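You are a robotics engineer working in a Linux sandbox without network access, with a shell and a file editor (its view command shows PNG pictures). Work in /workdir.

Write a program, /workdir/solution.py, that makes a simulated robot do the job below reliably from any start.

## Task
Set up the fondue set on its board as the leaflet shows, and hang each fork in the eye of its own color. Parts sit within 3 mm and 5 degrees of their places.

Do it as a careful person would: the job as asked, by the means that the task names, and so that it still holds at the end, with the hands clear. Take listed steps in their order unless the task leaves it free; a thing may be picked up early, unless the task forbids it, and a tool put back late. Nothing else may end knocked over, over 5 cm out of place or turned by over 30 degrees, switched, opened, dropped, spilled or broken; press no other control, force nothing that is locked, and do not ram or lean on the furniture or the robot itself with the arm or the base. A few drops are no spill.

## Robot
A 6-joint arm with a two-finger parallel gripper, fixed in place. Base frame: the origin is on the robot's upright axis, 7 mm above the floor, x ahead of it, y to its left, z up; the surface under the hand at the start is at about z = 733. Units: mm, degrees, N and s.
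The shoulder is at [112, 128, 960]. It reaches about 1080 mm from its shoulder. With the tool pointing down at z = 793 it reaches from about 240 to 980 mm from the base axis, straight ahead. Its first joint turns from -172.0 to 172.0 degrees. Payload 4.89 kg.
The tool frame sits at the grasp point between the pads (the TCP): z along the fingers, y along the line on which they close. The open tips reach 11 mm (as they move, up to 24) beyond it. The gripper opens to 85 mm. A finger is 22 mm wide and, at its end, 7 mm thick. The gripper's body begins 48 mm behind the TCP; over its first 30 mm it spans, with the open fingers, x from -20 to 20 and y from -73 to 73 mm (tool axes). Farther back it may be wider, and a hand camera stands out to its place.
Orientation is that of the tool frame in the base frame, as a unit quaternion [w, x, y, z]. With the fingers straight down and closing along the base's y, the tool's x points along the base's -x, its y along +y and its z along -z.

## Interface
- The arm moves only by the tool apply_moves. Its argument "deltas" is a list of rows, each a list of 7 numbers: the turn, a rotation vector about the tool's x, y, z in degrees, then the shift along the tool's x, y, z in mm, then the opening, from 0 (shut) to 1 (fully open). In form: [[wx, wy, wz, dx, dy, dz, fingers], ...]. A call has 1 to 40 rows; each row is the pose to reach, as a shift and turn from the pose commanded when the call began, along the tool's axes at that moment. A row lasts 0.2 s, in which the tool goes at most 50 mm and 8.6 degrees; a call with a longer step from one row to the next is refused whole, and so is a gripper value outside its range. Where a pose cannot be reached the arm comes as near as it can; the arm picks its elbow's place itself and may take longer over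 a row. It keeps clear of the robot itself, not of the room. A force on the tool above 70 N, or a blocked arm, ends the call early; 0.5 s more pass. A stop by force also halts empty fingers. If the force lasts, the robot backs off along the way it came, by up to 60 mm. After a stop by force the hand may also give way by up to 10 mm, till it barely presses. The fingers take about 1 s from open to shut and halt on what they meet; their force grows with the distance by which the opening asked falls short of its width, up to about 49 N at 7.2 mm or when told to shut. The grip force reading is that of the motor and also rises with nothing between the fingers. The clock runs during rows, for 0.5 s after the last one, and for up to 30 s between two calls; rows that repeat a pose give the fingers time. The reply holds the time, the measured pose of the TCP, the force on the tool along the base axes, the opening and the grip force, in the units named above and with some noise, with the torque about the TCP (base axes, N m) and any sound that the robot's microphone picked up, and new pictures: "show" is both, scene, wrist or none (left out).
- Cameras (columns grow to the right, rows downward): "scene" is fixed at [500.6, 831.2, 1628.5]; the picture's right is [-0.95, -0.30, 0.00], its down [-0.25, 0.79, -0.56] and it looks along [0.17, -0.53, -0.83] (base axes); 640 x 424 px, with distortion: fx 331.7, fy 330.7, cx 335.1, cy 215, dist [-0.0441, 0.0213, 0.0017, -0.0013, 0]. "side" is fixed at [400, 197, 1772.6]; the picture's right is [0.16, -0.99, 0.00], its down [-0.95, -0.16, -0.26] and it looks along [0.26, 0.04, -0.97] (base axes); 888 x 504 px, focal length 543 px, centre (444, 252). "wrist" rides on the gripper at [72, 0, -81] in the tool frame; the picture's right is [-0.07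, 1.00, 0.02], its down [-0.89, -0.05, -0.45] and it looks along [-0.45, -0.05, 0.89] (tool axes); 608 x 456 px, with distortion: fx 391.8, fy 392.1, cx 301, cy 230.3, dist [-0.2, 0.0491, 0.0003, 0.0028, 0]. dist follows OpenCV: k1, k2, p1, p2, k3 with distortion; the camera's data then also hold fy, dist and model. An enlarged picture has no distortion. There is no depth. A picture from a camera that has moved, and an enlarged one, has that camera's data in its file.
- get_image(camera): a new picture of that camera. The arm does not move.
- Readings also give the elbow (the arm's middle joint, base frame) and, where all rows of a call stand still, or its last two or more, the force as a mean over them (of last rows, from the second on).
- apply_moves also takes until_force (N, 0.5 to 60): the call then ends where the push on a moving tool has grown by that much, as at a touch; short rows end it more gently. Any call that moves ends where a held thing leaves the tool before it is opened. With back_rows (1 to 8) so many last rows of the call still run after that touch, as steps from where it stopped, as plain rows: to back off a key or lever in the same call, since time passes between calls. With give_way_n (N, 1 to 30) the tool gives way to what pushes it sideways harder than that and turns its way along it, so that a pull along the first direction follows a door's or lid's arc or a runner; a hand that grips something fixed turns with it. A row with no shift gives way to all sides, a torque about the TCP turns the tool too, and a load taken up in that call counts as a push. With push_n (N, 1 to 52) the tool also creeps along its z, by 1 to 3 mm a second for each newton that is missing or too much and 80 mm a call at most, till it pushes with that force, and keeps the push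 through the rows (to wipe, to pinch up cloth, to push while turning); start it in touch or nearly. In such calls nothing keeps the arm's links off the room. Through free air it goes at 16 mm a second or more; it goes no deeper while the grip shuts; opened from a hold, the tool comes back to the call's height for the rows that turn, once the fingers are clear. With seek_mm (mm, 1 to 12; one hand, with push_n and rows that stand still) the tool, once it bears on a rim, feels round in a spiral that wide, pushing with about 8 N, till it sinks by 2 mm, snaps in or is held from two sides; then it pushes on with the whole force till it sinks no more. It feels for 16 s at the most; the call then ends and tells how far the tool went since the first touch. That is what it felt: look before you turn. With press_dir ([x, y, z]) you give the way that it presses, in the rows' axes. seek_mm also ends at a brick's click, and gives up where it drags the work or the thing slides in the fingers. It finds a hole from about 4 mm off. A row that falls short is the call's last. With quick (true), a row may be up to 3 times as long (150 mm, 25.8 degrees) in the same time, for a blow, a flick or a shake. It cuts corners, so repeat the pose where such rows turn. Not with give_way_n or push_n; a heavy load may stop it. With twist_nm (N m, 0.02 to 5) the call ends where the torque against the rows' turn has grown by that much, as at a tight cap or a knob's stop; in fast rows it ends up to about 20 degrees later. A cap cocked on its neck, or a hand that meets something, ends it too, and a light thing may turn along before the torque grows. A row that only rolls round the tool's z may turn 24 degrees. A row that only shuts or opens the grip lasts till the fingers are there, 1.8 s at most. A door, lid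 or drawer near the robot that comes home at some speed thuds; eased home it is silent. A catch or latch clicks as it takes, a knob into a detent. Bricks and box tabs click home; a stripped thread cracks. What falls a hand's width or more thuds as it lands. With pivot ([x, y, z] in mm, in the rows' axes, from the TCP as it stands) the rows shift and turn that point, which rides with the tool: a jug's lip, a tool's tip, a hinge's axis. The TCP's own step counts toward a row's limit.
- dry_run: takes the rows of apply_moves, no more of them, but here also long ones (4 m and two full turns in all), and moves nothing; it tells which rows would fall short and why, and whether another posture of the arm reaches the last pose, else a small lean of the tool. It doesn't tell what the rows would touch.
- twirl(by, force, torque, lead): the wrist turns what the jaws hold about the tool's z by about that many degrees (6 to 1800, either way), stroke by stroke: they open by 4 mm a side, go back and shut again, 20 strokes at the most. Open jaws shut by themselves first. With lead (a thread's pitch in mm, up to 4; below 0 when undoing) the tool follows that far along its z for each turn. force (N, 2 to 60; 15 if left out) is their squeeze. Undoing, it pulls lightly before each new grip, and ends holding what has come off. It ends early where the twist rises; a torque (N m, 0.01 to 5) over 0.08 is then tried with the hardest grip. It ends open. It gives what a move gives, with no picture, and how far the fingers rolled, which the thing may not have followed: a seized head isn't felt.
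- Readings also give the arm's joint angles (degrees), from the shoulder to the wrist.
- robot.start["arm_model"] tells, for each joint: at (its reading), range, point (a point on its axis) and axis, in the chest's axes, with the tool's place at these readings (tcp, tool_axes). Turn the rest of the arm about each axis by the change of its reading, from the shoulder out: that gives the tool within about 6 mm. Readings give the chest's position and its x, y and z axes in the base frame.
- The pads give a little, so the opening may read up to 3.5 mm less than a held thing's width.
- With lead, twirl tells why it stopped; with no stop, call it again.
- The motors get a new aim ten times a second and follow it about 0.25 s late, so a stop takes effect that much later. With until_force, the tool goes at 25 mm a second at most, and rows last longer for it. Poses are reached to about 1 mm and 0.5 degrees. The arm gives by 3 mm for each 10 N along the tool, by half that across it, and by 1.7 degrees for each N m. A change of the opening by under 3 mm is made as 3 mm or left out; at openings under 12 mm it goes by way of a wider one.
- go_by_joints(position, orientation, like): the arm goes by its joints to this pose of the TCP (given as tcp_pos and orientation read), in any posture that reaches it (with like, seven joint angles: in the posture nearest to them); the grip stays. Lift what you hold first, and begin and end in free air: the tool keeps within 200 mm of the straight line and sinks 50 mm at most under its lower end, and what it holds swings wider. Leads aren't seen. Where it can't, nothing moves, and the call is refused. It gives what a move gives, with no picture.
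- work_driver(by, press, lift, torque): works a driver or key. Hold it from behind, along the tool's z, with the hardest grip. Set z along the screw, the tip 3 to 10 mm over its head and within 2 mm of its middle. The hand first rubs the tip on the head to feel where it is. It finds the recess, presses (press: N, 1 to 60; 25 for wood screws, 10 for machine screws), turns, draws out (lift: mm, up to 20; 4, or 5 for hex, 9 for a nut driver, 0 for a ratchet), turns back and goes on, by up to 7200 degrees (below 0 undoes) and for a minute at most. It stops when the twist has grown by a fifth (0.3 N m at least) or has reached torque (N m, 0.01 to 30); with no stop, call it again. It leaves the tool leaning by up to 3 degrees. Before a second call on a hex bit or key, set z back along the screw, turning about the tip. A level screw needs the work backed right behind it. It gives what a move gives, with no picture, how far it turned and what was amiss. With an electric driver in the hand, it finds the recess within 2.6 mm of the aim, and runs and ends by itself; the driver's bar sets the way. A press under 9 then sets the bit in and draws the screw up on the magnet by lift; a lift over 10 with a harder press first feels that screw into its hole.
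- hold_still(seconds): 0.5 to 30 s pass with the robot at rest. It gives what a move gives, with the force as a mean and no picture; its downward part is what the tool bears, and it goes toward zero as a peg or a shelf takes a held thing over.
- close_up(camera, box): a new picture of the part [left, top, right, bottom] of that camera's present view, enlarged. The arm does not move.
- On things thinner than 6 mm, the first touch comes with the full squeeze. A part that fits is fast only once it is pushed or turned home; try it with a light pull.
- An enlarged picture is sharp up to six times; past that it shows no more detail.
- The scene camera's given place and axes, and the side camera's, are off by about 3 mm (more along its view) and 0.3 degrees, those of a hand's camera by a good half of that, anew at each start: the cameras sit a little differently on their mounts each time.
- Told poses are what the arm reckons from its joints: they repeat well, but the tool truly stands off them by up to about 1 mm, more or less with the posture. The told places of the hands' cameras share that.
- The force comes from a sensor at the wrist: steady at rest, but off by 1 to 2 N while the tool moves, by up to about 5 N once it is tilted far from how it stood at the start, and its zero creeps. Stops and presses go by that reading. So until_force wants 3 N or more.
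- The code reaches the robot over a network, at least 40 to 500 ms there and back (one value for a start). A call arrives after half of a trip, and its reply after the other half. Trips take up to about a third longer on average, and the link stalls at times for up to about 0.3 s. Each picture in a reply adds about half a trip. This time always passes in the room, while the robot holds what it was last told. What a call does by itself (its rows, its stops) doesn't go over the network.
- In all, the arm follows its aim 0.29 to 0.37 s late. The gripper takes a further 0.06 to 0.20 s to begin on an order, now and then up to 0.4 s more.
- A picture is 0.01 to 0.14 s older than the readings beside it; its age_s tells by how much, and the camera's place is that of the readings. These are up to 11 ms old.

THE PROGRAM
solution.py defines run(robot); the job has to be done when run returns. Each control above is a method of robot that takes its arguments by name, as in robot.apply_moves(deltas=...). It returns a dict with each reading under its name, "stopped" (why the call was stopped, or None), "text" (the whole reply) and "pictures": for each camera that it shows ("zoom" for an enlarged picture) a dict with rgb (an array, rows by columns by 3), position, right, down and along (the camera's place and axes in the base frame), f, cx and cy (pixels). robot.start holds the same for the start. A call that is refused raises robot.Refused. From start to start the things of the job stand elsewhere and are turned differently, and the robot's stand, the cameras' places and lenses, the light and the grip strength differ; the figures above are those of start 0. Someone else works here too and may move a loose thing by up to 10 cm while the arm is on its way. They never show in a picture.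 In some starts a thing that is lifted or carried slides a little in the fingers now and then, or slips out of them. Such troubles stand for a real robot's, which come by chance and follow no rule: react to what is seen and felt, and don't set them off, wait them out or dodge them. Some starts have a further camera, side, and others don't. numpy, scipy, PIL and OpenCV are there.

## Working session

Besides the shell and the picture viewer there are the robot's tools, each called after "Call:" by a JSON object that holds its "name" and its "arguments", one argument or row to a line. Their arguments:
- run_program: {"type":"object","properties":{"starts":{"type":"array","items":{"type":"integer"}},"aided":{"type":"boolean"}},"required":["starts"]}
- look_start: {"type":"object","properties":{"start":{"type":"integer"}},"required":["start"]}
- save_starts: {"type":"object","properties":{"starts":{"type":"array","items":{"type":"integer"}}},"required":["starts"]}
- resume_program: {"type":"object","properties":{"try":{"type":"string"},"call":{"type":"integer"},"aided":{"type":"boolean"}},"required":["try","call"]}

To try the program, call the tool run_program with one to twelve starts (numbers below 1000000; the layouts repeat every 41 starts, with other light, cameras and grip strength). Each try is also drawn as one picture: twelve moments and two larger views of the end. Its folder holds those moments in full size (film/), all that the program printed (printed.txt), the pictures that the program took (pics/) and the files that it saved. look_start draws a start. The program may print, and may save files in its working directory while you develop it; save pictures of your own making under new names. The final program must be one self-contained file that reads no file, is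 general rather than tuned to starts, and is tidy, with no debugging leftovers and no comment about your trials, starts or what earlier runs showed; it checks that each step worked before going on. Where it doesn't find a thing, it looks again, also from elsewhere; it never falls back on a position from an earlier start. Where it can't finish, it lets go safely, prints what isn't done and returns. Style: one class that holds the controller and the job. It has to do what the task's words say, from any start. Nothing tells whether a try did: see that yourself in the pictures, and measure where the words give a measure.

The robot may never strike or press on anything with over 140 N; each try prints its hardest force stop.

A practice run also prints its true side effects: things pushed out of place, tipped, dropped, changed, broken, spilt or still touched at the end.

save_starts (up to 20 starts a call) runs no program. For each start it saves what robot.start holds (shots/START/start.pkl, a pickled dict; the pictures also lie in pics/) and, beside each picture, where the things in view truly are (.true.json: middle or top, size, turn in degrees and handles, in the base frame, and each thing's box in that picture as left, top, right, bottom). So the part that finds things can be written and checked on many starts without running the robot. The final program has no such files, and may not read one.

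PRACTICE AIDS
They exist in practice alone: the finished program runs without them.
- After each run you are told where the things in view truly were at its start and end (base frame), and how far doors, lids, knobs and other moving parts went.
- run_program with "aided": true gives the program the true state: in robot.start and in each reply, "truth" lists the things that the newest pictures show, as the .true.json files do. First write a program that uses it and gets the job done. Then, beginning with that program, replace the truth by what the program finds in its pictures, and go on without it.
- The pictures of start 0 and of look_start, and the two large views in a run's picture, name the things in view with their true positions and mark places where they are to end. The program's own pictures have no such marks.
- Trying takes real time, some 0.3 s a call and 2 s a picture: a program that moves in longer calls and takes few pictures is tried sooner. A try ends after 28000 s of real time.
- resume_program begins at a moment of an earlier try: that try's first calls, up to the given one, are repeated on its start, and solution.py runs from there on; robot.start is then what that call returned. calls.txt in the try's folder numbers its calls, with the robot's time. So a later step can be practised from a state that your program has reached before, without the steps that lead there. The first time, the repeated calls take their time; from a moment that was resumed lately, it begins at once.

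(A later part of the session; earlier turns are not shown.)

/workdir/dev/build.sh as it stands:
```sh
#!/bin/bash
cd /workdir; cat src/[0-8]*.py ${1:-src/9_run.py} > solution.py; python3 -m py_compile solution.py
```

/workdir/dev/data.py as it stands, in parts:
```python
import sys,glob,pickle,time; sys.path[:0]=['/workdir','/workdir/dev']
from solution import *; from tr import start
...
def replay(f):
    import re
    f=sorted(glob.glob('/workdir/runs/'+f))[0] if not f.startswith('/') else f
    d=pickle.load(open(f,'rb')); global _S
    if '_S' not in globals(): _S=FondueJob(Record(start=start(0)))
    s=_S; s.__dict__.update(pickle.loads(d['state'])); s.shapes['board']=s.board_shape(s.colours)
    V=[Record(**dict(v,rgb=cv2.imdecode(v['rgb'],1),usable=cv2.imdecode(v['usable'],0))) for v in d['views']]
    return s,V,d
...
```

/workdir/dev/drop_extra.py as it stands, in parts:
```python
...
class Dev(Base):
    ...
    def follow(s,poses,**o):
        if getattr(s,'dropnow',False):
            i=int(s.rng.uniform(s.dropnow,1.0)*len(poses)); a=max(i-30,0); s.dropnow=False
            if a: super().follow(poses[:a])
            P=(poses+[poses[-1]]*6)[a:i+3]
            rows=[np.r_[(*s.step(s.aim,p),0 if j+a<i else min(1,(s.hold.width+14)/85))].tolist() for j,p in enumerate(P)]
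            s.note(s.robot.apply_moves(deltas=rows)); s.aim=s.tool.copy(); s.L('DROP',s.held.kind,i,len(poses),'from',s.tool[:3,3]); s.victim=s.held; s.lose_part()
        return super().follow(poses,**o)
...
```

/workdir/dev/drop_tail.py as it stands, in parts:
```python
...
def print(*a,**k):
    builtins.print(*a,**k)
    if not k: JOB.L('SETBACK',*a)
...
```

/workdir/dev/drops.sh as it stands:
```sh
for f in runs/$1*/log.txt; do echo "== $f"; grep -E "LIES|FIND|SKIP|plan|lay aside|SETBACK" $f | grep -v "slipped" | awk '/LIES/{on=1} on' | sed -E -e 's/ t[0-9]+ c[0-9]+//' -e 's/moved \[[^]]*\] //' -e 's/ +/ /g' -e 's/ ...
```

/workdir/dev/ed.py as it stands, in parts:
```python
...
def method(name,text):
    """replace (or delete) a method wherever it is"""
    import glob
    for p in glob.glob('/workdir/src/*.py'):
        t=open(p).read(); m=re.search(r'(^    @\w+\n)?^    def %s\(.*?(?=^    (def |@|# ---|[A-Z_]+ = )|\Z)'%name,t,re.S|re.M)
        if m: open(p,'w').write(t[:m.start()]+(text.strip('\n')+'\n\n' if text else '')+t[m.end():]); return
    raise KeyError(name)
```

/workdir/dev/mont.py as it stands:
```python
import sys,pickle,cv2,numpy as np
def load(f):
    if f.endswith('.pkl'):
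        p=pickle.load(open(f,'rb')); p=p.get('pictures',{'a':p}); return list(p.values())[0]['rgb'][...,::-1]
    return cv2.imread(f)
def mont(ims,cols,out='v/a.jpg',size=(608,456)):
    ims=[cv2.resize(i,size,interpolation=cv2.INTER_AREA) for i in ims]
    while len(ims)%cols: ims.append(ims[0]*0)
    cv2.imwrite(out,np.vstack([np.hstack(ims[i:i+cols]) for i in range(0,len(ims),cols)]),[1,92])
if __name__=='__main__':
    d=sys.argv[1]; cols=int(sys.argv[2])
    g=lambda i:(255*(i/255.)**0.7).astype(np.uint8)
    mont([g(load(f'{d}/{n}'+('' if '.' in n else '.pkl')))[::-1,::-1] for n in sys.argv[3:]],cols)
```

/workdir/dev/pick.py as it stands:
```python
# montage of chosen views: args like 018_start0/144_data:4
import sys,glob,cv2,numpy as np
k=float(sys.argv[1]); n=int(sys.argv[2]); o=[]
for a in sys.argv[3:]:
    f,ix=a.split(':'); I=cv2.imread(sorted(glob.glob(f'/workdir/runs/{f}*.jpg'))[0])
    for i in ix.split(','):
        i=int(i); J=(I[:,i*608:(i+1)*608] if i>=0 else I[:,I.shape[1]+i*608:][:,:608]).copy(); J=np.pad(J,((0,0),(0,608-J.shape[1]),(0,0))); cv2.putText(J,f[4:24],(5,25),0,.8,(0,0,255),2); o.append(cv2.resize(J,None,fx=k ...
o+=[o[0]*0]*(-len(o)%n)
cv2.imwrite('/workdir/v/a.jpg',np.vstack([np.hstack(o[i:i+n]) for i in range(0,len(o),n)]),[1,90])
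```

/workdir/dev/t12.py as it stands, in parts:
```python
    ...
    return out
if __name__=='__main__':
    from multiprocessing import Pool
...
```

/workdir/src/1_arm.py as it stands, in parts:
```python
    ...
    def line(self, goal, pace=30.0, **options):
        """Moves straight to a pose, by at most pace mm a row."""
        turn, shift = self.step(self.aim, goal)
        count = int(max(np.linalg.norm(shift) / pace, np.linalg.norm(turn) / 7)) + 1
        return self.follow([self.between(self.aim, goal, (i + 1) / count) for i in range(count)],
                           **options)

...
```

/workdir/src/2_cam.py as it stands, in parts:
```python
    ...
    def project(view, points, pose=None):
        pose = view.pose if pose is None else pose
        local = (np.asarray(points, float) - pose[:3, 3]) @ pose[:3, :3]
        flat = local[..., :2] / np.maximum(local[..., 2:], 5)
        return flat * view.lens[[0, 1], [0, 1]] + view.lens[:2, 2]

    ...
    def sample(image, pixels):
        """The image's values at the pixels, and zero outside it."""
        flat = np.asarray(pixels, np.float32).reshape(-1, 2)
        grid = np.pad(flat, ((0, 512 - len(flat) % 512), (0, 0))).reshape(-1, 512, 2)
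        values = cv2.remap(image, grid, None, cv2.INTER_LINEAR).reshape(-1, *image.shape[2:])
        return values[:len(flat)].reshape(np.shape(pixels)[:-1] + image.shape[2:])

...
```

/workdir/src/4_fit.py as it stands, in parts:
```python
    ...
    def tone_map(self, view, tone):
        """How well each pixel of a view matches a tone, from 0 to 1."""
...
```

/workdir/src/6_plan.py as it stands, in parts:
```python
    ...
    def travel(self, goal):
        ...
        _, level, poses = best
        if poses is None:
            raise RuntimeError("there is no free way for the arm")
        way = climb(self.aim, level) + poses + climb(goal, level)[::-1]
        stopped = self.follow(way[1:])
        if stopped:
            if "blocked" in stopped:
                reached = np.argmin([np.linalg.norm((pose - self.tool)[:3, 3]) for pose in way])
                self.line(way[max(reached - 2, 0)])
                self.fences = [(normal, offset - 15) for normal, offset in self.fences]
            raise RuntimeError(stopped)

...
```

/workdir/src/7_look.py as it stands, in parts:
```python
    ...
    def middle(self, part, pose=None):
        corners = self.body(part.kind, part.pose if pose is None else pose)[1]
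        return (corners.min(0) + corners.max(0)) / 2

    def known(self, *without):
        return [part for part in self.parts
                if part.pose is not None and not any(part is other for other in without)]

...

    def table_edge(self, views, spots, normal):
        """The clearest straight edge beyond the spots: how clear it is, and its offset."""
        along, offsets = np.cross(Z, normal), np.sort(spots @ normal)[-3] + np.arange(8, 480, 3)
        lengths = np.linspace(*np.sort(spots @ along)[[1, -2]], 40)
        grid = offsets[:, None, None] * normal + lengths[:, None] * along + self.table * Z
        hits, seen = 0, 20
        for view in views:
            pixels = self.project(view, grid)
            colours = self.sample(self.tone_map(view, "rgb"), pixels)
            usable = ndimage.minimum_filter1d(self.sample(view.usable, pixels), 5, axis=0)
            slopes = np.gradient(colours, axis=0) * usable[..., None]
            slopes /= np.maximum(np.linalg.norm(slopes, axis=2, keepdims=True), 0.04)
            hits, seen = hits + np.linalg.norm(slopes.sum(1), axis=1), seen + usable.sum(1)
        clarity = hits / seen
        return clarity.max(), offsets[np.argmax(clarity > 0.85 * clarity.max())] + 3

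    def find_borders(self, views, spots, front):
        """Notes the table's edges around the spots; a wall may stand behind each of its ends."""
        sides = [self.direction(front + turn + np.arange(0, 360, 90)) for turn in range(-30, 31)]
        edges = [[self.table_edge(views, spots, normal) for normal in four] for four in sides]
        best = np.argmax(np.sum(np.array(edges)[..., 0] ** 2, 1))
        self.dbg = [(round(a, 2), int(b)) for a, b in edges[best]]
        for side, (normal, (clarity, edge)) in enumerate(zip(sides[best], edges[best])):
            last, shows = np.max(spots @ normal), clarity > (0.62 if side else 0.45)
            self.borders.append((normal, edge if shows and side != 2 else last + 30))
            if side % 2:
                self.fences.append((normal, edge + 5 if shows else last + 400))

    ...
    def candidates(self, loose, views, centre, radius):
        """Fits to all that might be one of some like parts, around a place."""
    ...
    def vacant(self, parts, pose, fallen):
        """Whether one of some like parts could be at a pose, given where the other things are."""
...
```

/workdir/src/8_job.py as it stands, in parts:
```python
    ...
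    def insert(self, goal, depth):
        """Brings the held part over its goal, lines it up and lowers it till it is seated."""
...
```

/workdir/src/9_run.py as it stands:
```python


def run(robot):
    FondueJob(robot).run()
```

```bash
cd /workdir && export OMP_NUM_THREADS=1 OPENBLAS_NUM_THREADS=1 && python3 - <<'E'
import sys; sys.path.insert(0,'dev'); from ed import *
sub('7','''        hits, seen = 0, 20
        for view in views:
            pixels = self.project(view, grid)
            colours = self.sample(self.tone_map(view, "rgb"), pixels)
            usable = ndimage.minimum_filter1d(self.sample(view.usable, pixels), 5, axis=0)
''','''        hits, seen, bare = 0, 20, cKDTree(spots).query(grid)[0] > 80
        for view in views:
            pixels = self.project(view, grid)
            colours = self.sample(self.tone_map(view, "rgb"), pixels)
            usable = ndimage.minimum_filter1d(self.sample(view.usable, pixels), 5, axis=0) * bare
''')
sub('6','''                self.line(way[max(reached - 2, 0)])
''','''                self.line(way[max(reached - 1, 0)]) or self.follow(way[:reached][::-1])
''')
E
dev/build.sh dev/off_tail.py; python3 dev/t14.py '01[4-9]*' | cut -c1-170; bash dev/drops.sh 019 6
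```

```text
018_start0 2s [(0.79, -488), (0.87, 353), (0.41, 1204), (0.33, 740)] [(-177, -489), (-87, 354), (3, 1000), (93, 650)]
018_start1 2s [(0.89, -579), (0.83, 326), (0.52, 985), (0.35, 759)] [(175, -580), (-95, 327), (-5, 1025), (85, 663)]
018_start4 2s [(0.82, -511), (0.82, 439), (0.48, 912), (0.35, 624)] [(-173, -511), (-83, 439), (7, 955), (97, 495)]
015_start24 2s [(0.82, -476), (0.82, 469), (0.57, 899), (0.36, 527)] [(-177, -477), (-87, 469), (3, 955), (93, 514)]
018_start12 2s [(0.57, -615), (0.84, 332), (0.44, 1079), (0.35, 702)] [(178, -615), (-92, 333), (-2, 1144), (88, 575)]
018_start13 2s [(0.8, -589), (0.84, 286), (0.61, 1030), (0.34, 556)] [(-178, -590), (-88, 287), (2, 1126), (92, 577)]
017_start18 2s [(0.81, -401), (0.56, 552), (0.51, 823), (0.37, 441)] [(141, -401), (-129, 372), (-39, 878), (51, 414)]
017_start22 2s [(0.81, -539), (0.85, 338), (0.5, 962), (0.34, 535)] [(-178, -539), (-88, 338), (2, 1011), (92, 657)]
018_start3 2s [(0.88, -583), (0.88, 292), (0.46, 1007), (0.32, 770)] [(-180, -583), (-90, 293), (0, 1111), (90, 676)]
017_start6 2s [(0.9, -453), (0.82, 397), (0.45, 898), (0.33, 613)] [(173, -453), (-97, 397), (-7, 974), (83, 562)]
019_start10 2s [(0.82, -615), (0.8, 455), (0.54, 1038), (0.62, 376)] [(-176, -615), (-86, 456), (4, 1093), (94, 489)]
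019_start2 2s [(0.85, -493), (0.75, 421), (0.53, 1194), (0.34, 498)] [(179, -493), (-91, 421), (-1, 947), (89, 570)]
019_start5 2s [(0.88, -490), (0.82, 466), (0.46, 1196), (0.34, 843)] [(176, -490), (-94, 467), (-4, 971), (86, 569)]
019_start7 2s [(0.82, -568), (0.84, 460), (0.57, 1343), (0.32, 608)] [(174, -568), (-96, 461), (-6, 1052), (84, 438)]
019_start8 2s [(0.79, -445), (0.82, 467), (0.43, 834), (0.44, 404)] [(176, -445), (-94, 468), (-4, 879), (86, 506)]
019_start9 2s [(0.87, -471), (0.72, 471), (0.39, 1179), (0.36, 598)] [(178, -472), (-92, 471), (-2, 920), (88, 500)]
== runs/019_start10/log.txt

#105 LIES leg onboard [439.5 117.2 15.2] tilt 96 | F[-0.3 0.8 0.2] tilt 96.4/96 | F[-0.2 0.7 -0. ] tilt 96.1/96 | p None | lay aside | p None | p cost 5/54 tilt 1 gap 20
#201 LIES leg onboard [221.2 179.1 3.2] tilt 90 | F[-0.3 0.7 -0.4] tilt 90.0/90 | F[-0.3 0.5 -0.4] tilt 90.0/90 | p None | lay aside | p None | p cost 25/71 tilt 5 gap 83
#360 LIES leg onboard [381.1 184.5 32.2] tilt 90 | F[-0.8 0.2 0.3] tilt 90.3/90 | F[-0.8 0.5 0.3] tilt 90.0/90 | p None | lay aside | p None | p cost 7/208 tilt 5 gap 20
#482 LIES ring onboard [23.7 63.7 23.2] tilt 180 | F[-0.3 0.3 -1.2] tilt 0.6/180 | F[-0.3 0.1 -1.2] tilt 0.9/180 | p cost 0/10 tilt 1 gap 19 | F[-1.3 0.2 -0.6] tilt 0.0/0 | p cost 0/4 tilt 0 gap 19
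#556 LIES pot onboard [-167.4 -137.3 30.2] tilt 0 | F[-0.8 -0.4 -0.1] tilt 0.4/0 | F[-0.9 -0.4 -0.6] tilt 0.0/0 | p cost 0/3 tilt 0 gap 19 | F[-0.6 0.3 0.1] tilt 0.0/0 | p cost 9/13 tilt 15 gap 38
#647 LIES lid onboard [-271. 62.6 20.2] tilt 151 | F[-121.7 -209.4 138.6] tilt 20.3/151 | F[ 4.7 0.1 -1.3] tilt 16.8/17 | p None | lay aside | p None | F[-0.8 -0.2 -0.6] tilt 16.8/17
== runs/019_start2/log.txt

#110 LIES leg onboard [-299. 76.4 3.5] tilt 90 | F[-0.2 -1. -0.7] tilt 90.0/90 | F[-0.1 -1.1 -0.7] tilt 90.0/90 | p cost 5/21 tilt 35 gap 37 | F[-0. -0.3 -0.8] tilt 0.0/0 | p cost 0/6 tilt 0 gap 37
#245 LIES leg onboard [-65.7 -32.9 34.5] tilt 111 | F[ 0.6 -0.6 -0.3] tilt 111.6/111 | F[ 0.8 -0.6 -0.7] tilt 111.5/111 | p None | lay aside | p None | p cost 19/82 tilt 38 gap 37
#335 LIES leg onboard [-37.4 -53.2 18.5] tilt 90 | F[ 0.9 -0.7 -0.3] tilt 89.6/90 | F[ 0.7 -0.7 -0.3] tilt 89.3/90 | p None | lay aside | p None | p None
== runs/019_start5/log.txt

#138 LIES leg onboard [411.9 -39.9 44.8] tilt 0 | F[ 0.2 -0.4 -0.5] tilt 0.1/0 | F[ 0.1 -0.4 -0.5] tilt 0.0/0 | p cost 0/7 tilt 0 gap 38 | F[ 0.2 0.2 -0.5] tilt 0.0/0 | p cost 0/3 tilt 0 gap 38
#202 LIES leg onboard [371.5 80.5 3.8] tilt 90 | F[-0. -0.4 -0.6] tilt 89.9/90 | F[-0. -0.3 -0.8] tilt 90.0/90 | p cost 12/19 tilt 35 gap 32 | !stopped in row 18: the arm was blocked (forearm on something outside); the commanded pose is now the measured one | F[-0.1 -0.3 -0.7] tilt 89.9/90 | F[-0.1 -0.4 -0.6] tilt 89.9/90
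== runs/019_start7/log.txt

#106 LIES leg onboard [-91.5 35.7 17.3] tilt 90 | F[-2.6 21.9 0.6] tilt 90.0/90 | F[-1.8 17.9 -0.6] tilt 90.0/90 | p cost 8/45 tilt 30 gap 37
#163 LIES leg onboard [-99.7 111.6 10.3] tilt 76 | F[-0.4 0.4 1.4] tilt 76.1/76 | F[-0.3 0.4 1.2] tilt 76.1/76 | p cost 0/9 tilt 31 gap 37 | SKIP the leg was not found
== runs/019_start8/log.txt

#149 LIES leg onboard [ 220.4 -167.3 12.7] tilt 105 | F[-0.2 0.8 0.3] tilt 105.6/105 | F[-0.5 0.7 0.4] tilt 105.3/105 | p None | lay aside | p None | p cost 12/56 tilt 5 gap 36
#221 LIES leg onboard [ -45.4 -113. 10.7] tilt 103 | F[-0.4 -0.2 1.1] tilt 102.7/103 | F[-0.3 -0.2 0.7] tilt 103.0/103 | p cost 1/13 tilt 43 gap 36 | SKIP the leg was not found
== runs/019_start9/log.txt

#118 LIES leg onboard [ -37.5 -114.1 2.2] tilt 90 | SETBACK Giving up: the leg was not found | SETBACK Not done: leg, leg, leg, ring, pot, lid
```

```bash
cd /workdir && export OMP_NUM_THREADS=1 OPENBLAS_NUM_THREADS=1 && python3 - <<'E'
import sys; sys.path.insert(0,'dev'); from ed import *
method('table_edge','''
    def table_edge(self, views, spots, normal, margin):
        """The clearest edge more than a margin beyond the spots: its clarity and its offset."""
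        along = np.cross(Z, normal)
        offsets = np.sort(spots @ normal)[-2] + np.arange(margin, 480, 3)
        lengths = np.linspace(*np.sort(spots @ along)[[1, -2]], 40)
        grid = offsets[:, None, None] * normal + lengths[:, None] * along + self.table * Z
        hits, seen = 0, 20
        for view in views:
            pixels = self.project(view, grid)
            colours = self.sample(self.tone_map(view, "rgb"), pixels)
            usable = ndimage.minimum_filter1d(self.sample(view.usable, pixels), 5, axis=0)
            slopes = np.gradient(colours, axis=0) * usable[..., None]
            slopes /= np.maximum(np.linalg.norm(slopes, axis=2, keepdims=True), 0.04)
            hits, seen = hits + np.linalg.norm(slopes.sum(1), axis=1), seen + usable.sum(1)
        clarity = hits / seen
        return clarity.max(), offsets[np.argmax(clarity > 0.85 * clarity.max())] + 3
''')
sub('7','''        edges = [[self.table_edge(views, spots, normal) for normal in four] for four in sides]
''','''        edges = [[self.table_edge(views, spots, *side) for side in zip(four, (8, 90, 8, 90))]
                 for four in sides]
''')
E
dev/build.sh dev/off_tail.py; python3 dev/t14.py '01[4-9]*' | cut -c1-80 | tr -d ' ' | tr '\n' ' '; sed -i '/self.dbg/d' src/7_look.py; echo; sed -n '/#163 /,$p' runs/019_start7/log.txt | cut -c1-190 | head -20; sed -n '/#221 /,$p' runs/019_start8/log.txt | cut -c1-190 | head -8; ls runs/019_start7 runs/019_start9 | grep -E "^(1[6-9]|[2-9]).*jpg"
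```

```text
018_start02s[(0.85,-490),(0.87,356),(0.41,1203),(0.33,739)][(-177,-49 018_start12s[(0.89,-581),(0.83,326),(0.51,1006),(0.35,758)][(175,-582 018_start42s[(0.87,-512),(0.82,440),(0.43,1213),(0.35,623)][(-173,-51 015_start241s[(0.88,-477),(0.82,469),(0.34,1177),(0.35,616)][(-177,-4 018_start122s[(0.6,-615),(0.84,317),(0.43,1466),(0.34,717)][(177,-616 018_start132s[(0.89,-589),(0.84,286),(0.3,1299),(0.36,861)][(-178,-59 017_start181s[(0.87,-397),(0.57,542),(0.37,1099),(0.38,525)][(140,-39 017_start221s[(0.87,-537),(0.84,340),(0.39,1240),(0.28,966)][(-178,-5 018_start32s[(0.89,-582),(0.88,293),(0.46,1280),(0.31,769)][(-180,-58 017_start61s[(0.89,-454),(0.82,396),(0.28,898),(0.33,612)][(173,-454) 019_start102s[(0.82,-614),(0.8,455),(0.38,1067),(0.3,588)][(-176,-614 019_start22s[(0.88,-493),(0.75,419),(0.52,1194),(0.34,877)][(179,-494 019_start52s[(0.89,-490),(0.82,466),(0.44,1197),(0.34,842)][(176,-490 019_start72s[(0.83,-567),(0.84,446),(0.49,1387),(0.32,623)][(173,-567 019_start82s[(0.79,-446),(0.82,468),(0.43,1149),(0.27,678)][(176,-446 019_start92s[(0.88,-473),(0.72,471),(0.41,1179),(0.35,596)][(178,-474 
#163 t404 c55 LIES leg moved [-25.7 -38.7   2.9] onboard [-99.7 111.6  10.3] tilt 76
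#181 t450 c64 FIND leg err[-0.4  0.4  1.4] tilt 76.1/76 yaw 92/92
#185 t464 c64   examine cover True True [67, 79] off [ 0.8 -0.4  0.1] err[ 0.1 -0.   0.9] tilt 0.2/0 yaw -15/-143
#191 t478 c67 FIND leg err[-0.3  0.4  1.2] tilt 76.1/76 yaw 92/92
#191 t478 c68   plan leg cost 0/9 tilt 31 gap 37
#201 t504 c68   take [93.8] err[-0.   0.4  1.2] tilt 76.1/76 yaw 92/92 gap 22.4/22.6 [-0.8 -1.6  0.6]
#205 t511 c68   held slid 1.0 [88, 93] prior err[-0.  -1.1  0.6] tilt 0.2/1 yaw 179/178 post err[ 0.1 -0.3  0.4] tilt 0.4/1 yaw 179/178
    #207 stop stopped in row 14: the force on the tool [-0.3, 0.6, 1.9] gap 22.4 tcp [846.1, -14.1, 829.1]
#207 t518 c68   lower short -0.3 xy [0.1 0.7] F [-0.3  0.6  1.9]
#213 t535 c68   examine leg True True [91, 98] off [-0.  -0.3  0.3] err[-0.3  0.3  0.7] tilt 0.2/0 yaw 177/178
#323 t825 c145 SKIP the leg was not found
#323 t825 c145 end
#221 t600 c87 LIES leg moved [-124.   -75.5  -25. ] onboard [ -45.4 -113.    10.7] tilt 103
#245 t665 c102 FIND leg err[-0.4 -0.2  1.1] tilt 102.7/103 yaw -69/-68
#249 t681 c102   examine cover True True [89, 92] off [0.5 0.1 0.3] err[ 0.3 -0.1  0.3] tilt 0.1/0 yaw -15/97
#255 t696 c106 FIND leg err[-0.3 -0.2  0.7] tilt 103.0/103 yaw -68/-68
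#255 t696 c107   plan leg cost 1/13 tilt 43 gap 36
#263 t722 c107   take [93.1] err[-0.3 -0.1  0.7] tilt 103.0/103 yaw -69/-68 gap 22.4/22.4 [-3.1  0.1  2.4]
#268 t732 c108   held slid 1.4 [85, 99] prior err[-0.7  1.1 -1. ] tilt 0.1/0 yaw 22/20 post err[-0.4  0.2 -0.7] tilt 0.8/0 yaw 21/20
    #273 stop stopped in row 14: the force on the tool [0.1, 2.9, -1.5] gap 22.4 tcp [713.0, 143.6, 813.4]
169_data_leg.jpg
181_find_leg.jpg
185_exam_cover.jpg
191_find_leg.jpg
201_take_leg.jpg
205_held_leg.jpg
213_exam_leg.jpg
323_find_leg.jpg
244_find_leg.jpg
```

```bash
cd /workdir && export OMP_NUM_THREADS=1 OPENBLAS_NUM_THREADS=1 && sed -i 's/clarity > (0.62 if side else 0.45)/clarity > 0.5/' src/7_look.py && cat > /tmp/a.py <<'E'
import sys; sys.path.insert(0,'/workdir/dev')
from data import *
for r in ('019_start7','019_start8','019_start9'):
  for f in sorted(glob.glob(f'/workdir/runs/{r}/*find_leg.pkl')):
    s,V,d=replay(f); print(f[18:],[(p.pose is not None and (s.middle(p)-s.table*Z).round().tolist(),'P'*p.placed+'F'*bool(p.fallen)) for p in s.parts if p.kind=='leg'])
  print([t['centre'] for t in d['truth'] if t['name'].endswith('leg')],[P[:2,3].round().tolist() for P in s.decoys])
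E
python3 /tmp/a.py; python3 dev/pick.py .5 4 019_start7/323_find:0,5,10,15 019_start9/*data_leg:1,3,4,5
```

```text
start7/083_find_leg.pkl [([921.0, -351.0, 42.0], ''), ([849.0, -330.0, 42.0], ''), ([885.0, -340.0, 42.0], '')]
start7/130_find_leg.pkl [([921.0, -351.0, 42.0], ''), ([846.0, 10.0, 38.0], 'F'), ([885.0, -340.0, 42.0], '')]
start7/140_find_leg.pkl [([856.0, -22.0, 18.0], 'F'), ([859.0, -43.0, 18.0], 'F'), ([902.0, 6.0, 42.0], '')]
start7/181_find_leg.pkl [([809.0, -12.0, 7.0], 'F'), ([859.0, -43.0, 17.0], 'F'), ([902.0, 6.0, 42.0], '')]
start7/191_find_leg.pkl [([783.0, -51.0, 12.0], 'F'), ([859.0, -43.0, 17.0], 'F'), ([902.0, 6.0, 42.0], '')]Traceback (most recent call last):
  File "/tmp/a.py", line 5, in <module>
    s,V,d=replay(f); print(f[18:],[(p.pose is not None and (s.middle(p)-s.table*Z).round().tolist(),'P'*p.placed+'F'*bool(p.fallen)) for p in s.parts if p.kind=='leg'])
                                                                                                    ~~~^~~~~~~~~
TypeError: can't multiply sequence by non-int of type 'numpy.bool'
```

```bash
cd /workdir && export OMP_NUM_THREADS=1 OPENBLAS_NUM_THREADS=1 && sed -i "s/'P'\*p.placed/'P'*bool(p.placed)/" /tmp/a.py && python3 /tmp/a.py | tail -n +6
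```

```text
start7/323_find_leg.pkl [([847.0, 10.0, 53.0], 'P'), ([859.0, -43.0, 17.0], 'F'), ([902.0, 6.0, 42.0], '')]
[[847.0, 10.0, 800.0], [885.0, -340.0, 790.0], [921.0, -351.0, 790.0]] []
start8/129_find_leg.pkl [([732.0, -261.0, 42.0], ''), ([664.0, -230.0, 42.0], ''), ([698.0, -246.0, 42.0], '')]
start8/173_find_leg.pkl [([732.0, -261.0, 42.0], ''), ([625.0, -162.0, 37.0], 'F'), ([698.0, -245.0, 42.0], '')]
start8/183_find_leg.pkl [([732.0, -261.0, 42.0], ''), ([698.0, -244.0, 57.0], 'F'), ([617.0, -199.0, 13.0], 'F')]
start8/201_find_leg.pkl [([732.0, -261.0, 42.0], ''), ([698.0, -245.0, 56.0], 'F'), ([622.0, 236.0, 3.0], 'F')]
start8/245_find_leg.pkl [([732.0, -261.0, 42.0], ''), ([698.0, -245.0, 56.0], 'F'), ([694.0, 142.0, 36.0], 'F')]
start8/255_find_leg.pkl [([656.0, 58.0, 58.0], 'F'), ([629.0, 130.0, 49.0], 'F'), ([569.0, 67.0, 12.0], 'F')]
start8/397_find_leg.pkl [([659.0, 56.0, 54.0], 'F'), ([628.0, 132.0, 48.0], 'F'), ([723.0, 120.0, 52.0], 'P')]
[[723.0, 120.0, 791.0], [698.0, -245.0, 780.0], [732.0, -261.0, 780.0]] [[531.0, 12.0], [625.0, -162.0], [712.0, 157.0]]
start9/095_find_leg.pkl [([883.0, -246.0, 42.0], ''), ([848.0, -260.0, 42.0], ''), ([810.0, -265.0, 42.0], '')]
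start9/244_find_leg.pkl [([883.0, -246.0, 42.0], ''), ([849.0, -260.0, 42.0], ''), ([714.0, 147.0, 37.0], 'F')]
[[710.0, 8.0, 750.0], [849.0, -260.0, 789.0], [883.0, -246.0, 789.0]] []
```

View /workdir/v/a.jpg

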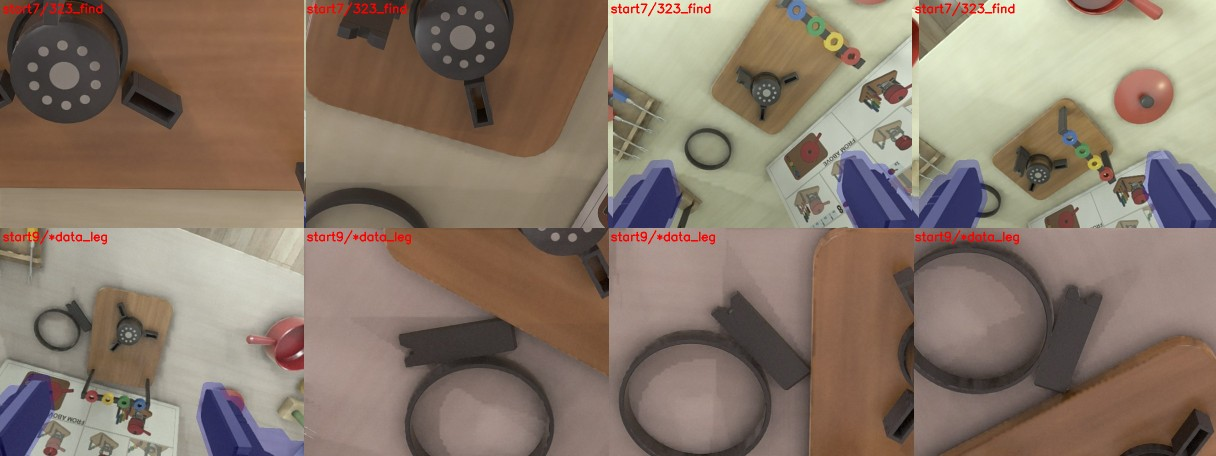

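```bash
cd /workdir && export OMP_NUM_THREADS=1 OPENBLAS_NUM_THREADS=1 && dev/build.sh dev/off_tail.py && cat dev/t12.py; cat > dev/t15.py <<'E'
from data import *
def one(f):
    s,V,d=replay(f); k=d['kind']; t=d['t']; F=[p for p in s.known() if p.kind==k and p.fallen and not p.placed]
    if len(F)!=1: return f[14:]+' skip'
    part=F[0]; c=s.middle(part); part.pose=None; out=f[14:-4].replace('start','').replace('data_','')+' d%.0f:'%np.linalg.norm(c-t['centre'])
    fits=sorted(s.candidates([part],V[:3],c,220),key=lambda f:-f.score); fits=[f for f in fits if s.vacant([part],f.pose,True)]
    good=lambda f:np.linalg.norm(s.middle(part,f.pose)-t['centre'])<25
    for f in [f for f in fits if good(f)][:1]+[f for f in fits if not good(f)][:3]: out+=' %s%.2f=m%.2f,s%.2f,l%.0f'%('*'*int(good(f)),f.score,f.match,f.support,sum(f.seen)/3)
    return out
if __name__=='__main__':
    from multiprocessing import Pool
    cv2.setNumThreads(1)
    fs=[f for g in sys.argv[1:] for f in sorted(glob.glob('/workdir/runs/'+g+'*.pkl'))]
    for l in Pool(2).imap(one,fs): print(l,flush=True)
E
python3 dev/t15.py '01[89]*/*data_leg'
```

```text
from data import *
C={'cup':(0,0,14),'cover':(0,0,8.7),'ring':(0,0,8),'pot':(32,0,31.5),'lid':(0,0,19.5),'leg':(0,0,40)}
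def mid(s,k,P): return s.apply(P,np.array(C.get(k,(0,0,-18)))*s.scale)
def one(f):
    out=f.split('/')[-2][4:]+' '+f.split('/')[-1][:-4]
    for a,r,least in ((0,220,.4),(3,60,None)):
        s,V,d=replay(f); k=d['kind']; t=d['t']; p=[p for p in s.known() if p.kind==k and p.fallen and not p.placed][-1]
        base=FondueJob.candidates; F=[]
        def cand(*a): F.extend(base(s,*a)); return F
        s.candidates=cand; t0=time.time(); c=s.middle(p) if a==0 else np.array(t['centre']); p.pose=None
        seen=s.identify(k,V[a:a+3],c,r,least or (.58 if k=='leg' else .45))
        if seen:
            q=min(seen,key=lambda q:np.linalg.norm(mid(s,k,q.pose)-t['centre'])); ff=[x for x in F if x.pose is q.pose][0]
            out+=' | e %.1f tilt %.0f/%d m%.2f s%.2f'%(np.linalg.norm(mid(s,k,q.pose)-t['centre']),s.angle(q.pose[:3,2],Z),t['tilt'],ff.match,ff.support)
        else:
            ff=min(F,key=lambda x:np.linalg.norm(mid(s,k,x.pose)-t['centre'])); out+=' | NONE (e %.1f m%.2f s%.2f)'%(np.linalg.norm(mid(s,k,ff.pose)-t['centre']),ff.match,ff.support)
        out+=' %.0fs'%(time.time()-t0)
    return out
if __name__=='__main__':
    from multiprocessing import Pool
    cv2.setNumThreads(1)
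    fs=[f for g in sys.argv[1:] for f in sorted(glob.glob('/workdir/runs/'+g+'*.pkl'))]
    for l in Pool(2).imap(one,fs): print(l.replace('data_','').replace('start',''),flush=True)
018_0/310_leg d127: *0.95=m0.97,s0.99,l192 0.24=m0.60,s0.64,l58 0.16=m0.60,s0.51,l88 0.12=m0.60,s0.45,l120
018_0/405_leg d48: *0.92=m0.94,s0.99,l197 0.35=m0.43,s0.91,l107 0.22=m0.45,s0.70,l128 0.21=m0.24,s0.94,l104
018_0/481_leg d41: *0.76=m0.80,s0.97,l170 0.93=m0.97,s0.98,l198 0.74=m0.96,s0.88,l196 0.71=m0.87,s0.99,l200
018_1/190_leg d102: *0.63=m0.67,s0.98,l177 0.52=m0.76,s0.83,l137 0.51=m0.65,s0.89,l138 0.51=m0.68,s0.86,l144
018_1/328_leg d149: *0.90=m0.94,s0.98,l184 0.98=m1.00,s0.99,l184 0.83=m0.85,s0.99,l184 0.82=m0.90,s0.99,l183
018_1/436_leg d14: *0.96=m0.98,s0.99,l182 0.78=m0.83,s0.99,l178 0.75=m0.77,s0.99,l177 0.61=m0.83,s0.86,l174
018_12/194_leg d94: *0.76=m0.84,s0.95,l199 0.13=m0.60,s0.46,l76 0.12=m0.44,s0.53,l35 0.10=m0.21,s0.69,l83
018_12/433_leg d11: *0.95=m1.00,s0.97,l199 0.09=m0.60,s0.38,l95 0.08=m0.60,s0.37,l88 0.07=m0.36,s0.45,l56
018_13/224_leg d76: *0.50=m0.71,s0.84,l181 0.18=m0.60,s0.55,l45 0.14=m0.60,s0.48,l68 0.13=m0.60,s0.46,l66
018_13/303_leg d100: *0.84=m0.91,s0.96,l195 0.52=m0.72,s0.85,l184 0.41=m0.72,s0.76,l189 0.37=m0.63,s0.85,l181
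018_3/219_leg d117: *0.62=m0.69,s0.95,l180 0.13=m0.31,s0.66,l58 0.10=m0.26,s0.63,l64 0.10=m0.60,s0.41,l86
018_4/194_leg d46: *0.90=m0.92,s0.99,l178 0.17=m0.60,s0.53,l60 0.15=m0.60,s0.50,l77 0.15=m0.60,s0.49,l87
018_4/268_leg d85: *0.75=m0.85,s0.94,l189 0.20=m0.60,s0.58,l25 0.09=m0.28,s0.58,l54 0.07=m0.27,s0.50,l54
018_4/364_leg d133: *0.77=m0.86,s0.94,l183 0.94=m0.98,s0.98,l190 0.76=m0.98,s0.88,l194 0.75=m0.82,s0.98,l192
019_10/111_leg d76: *0.18=m0.35,s0.75,l179 0.03=m0.27,s0.32,l96 0.02=m0.18,s0.36,l97 0.02=m0.35,s0.25,l99
019_10/207_leg d147: *0.87=m0.88,s0.99,l201 0.27=m0.60,s0.67,l49 0.20=m0.60,s0.58,l47 0.14=m0.42,s0.58,l46
019_10/366_leg d140: *0.62=m0.65,s0.98,l181 0.12=m0.25,s0.68,l61 0.09=m0.20,s0.66,l62 0.07=m0.24,s0.53,l77
019_2/116_leg d127: *0.76=m0.81,s0.97,l190 0.16=m0.60,s0.52,l67 0.13=m0.60,s0.47,l56 0.13=m0.60,s0.47,l48
019_2/251_leg d17: *0.41=m0.48,s0.93,l136 0.24=m0.69,s0.59,l32 0.24=m0.44,s0.73,l33 0.19=m0.57,s0.58,l34
019_2/341_leg d54: *0.78=m0.79,s0.99,l161 0.17=m0.61,s0.53,l39 0.17=m0.25,s0.82,l48 0.12=m0.60,s0.44,l57
019_5/144_leg d5: *0.30=m0.40,s0.88,l93 0.08=m0.24,s0.59,l177 0.07=m0.25,s0.54,l168 0.05=m0.25,s0.47,l176
019_5/208_leg d128: *0.91=m0.92,s0.99,l205 0.23=m0.31,s0.85,l61 0.17=m0.24,s0.83,l62 0.16=m0.45,s0.60,l57
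019_7/112_leg d59: *0.69=m0.73,s0.97,l188 0.20=m0.30,s0.80,l43 0.15=m0.60,s0.50,l68 0.12=m0.60,s0.45,l61
019_start7/169_data_leg.pkl skip
019_8/155_leg d46: *0.03=m0.30,s0.32,l173 0.16=m0.23,s0.81,l48 0.11=m0.26,s0.66,l134 0.11=m0.29,s0.62,l139
019_start8/227_data_leg.pkl skip
019_9/124_leg d143: *0.41=m0.52,s0.92,l132 0.22=m0.35,s0.79,l67 0.19=m0.60,s0.56,l65 0.18=m0.60,s0.54,l52
```

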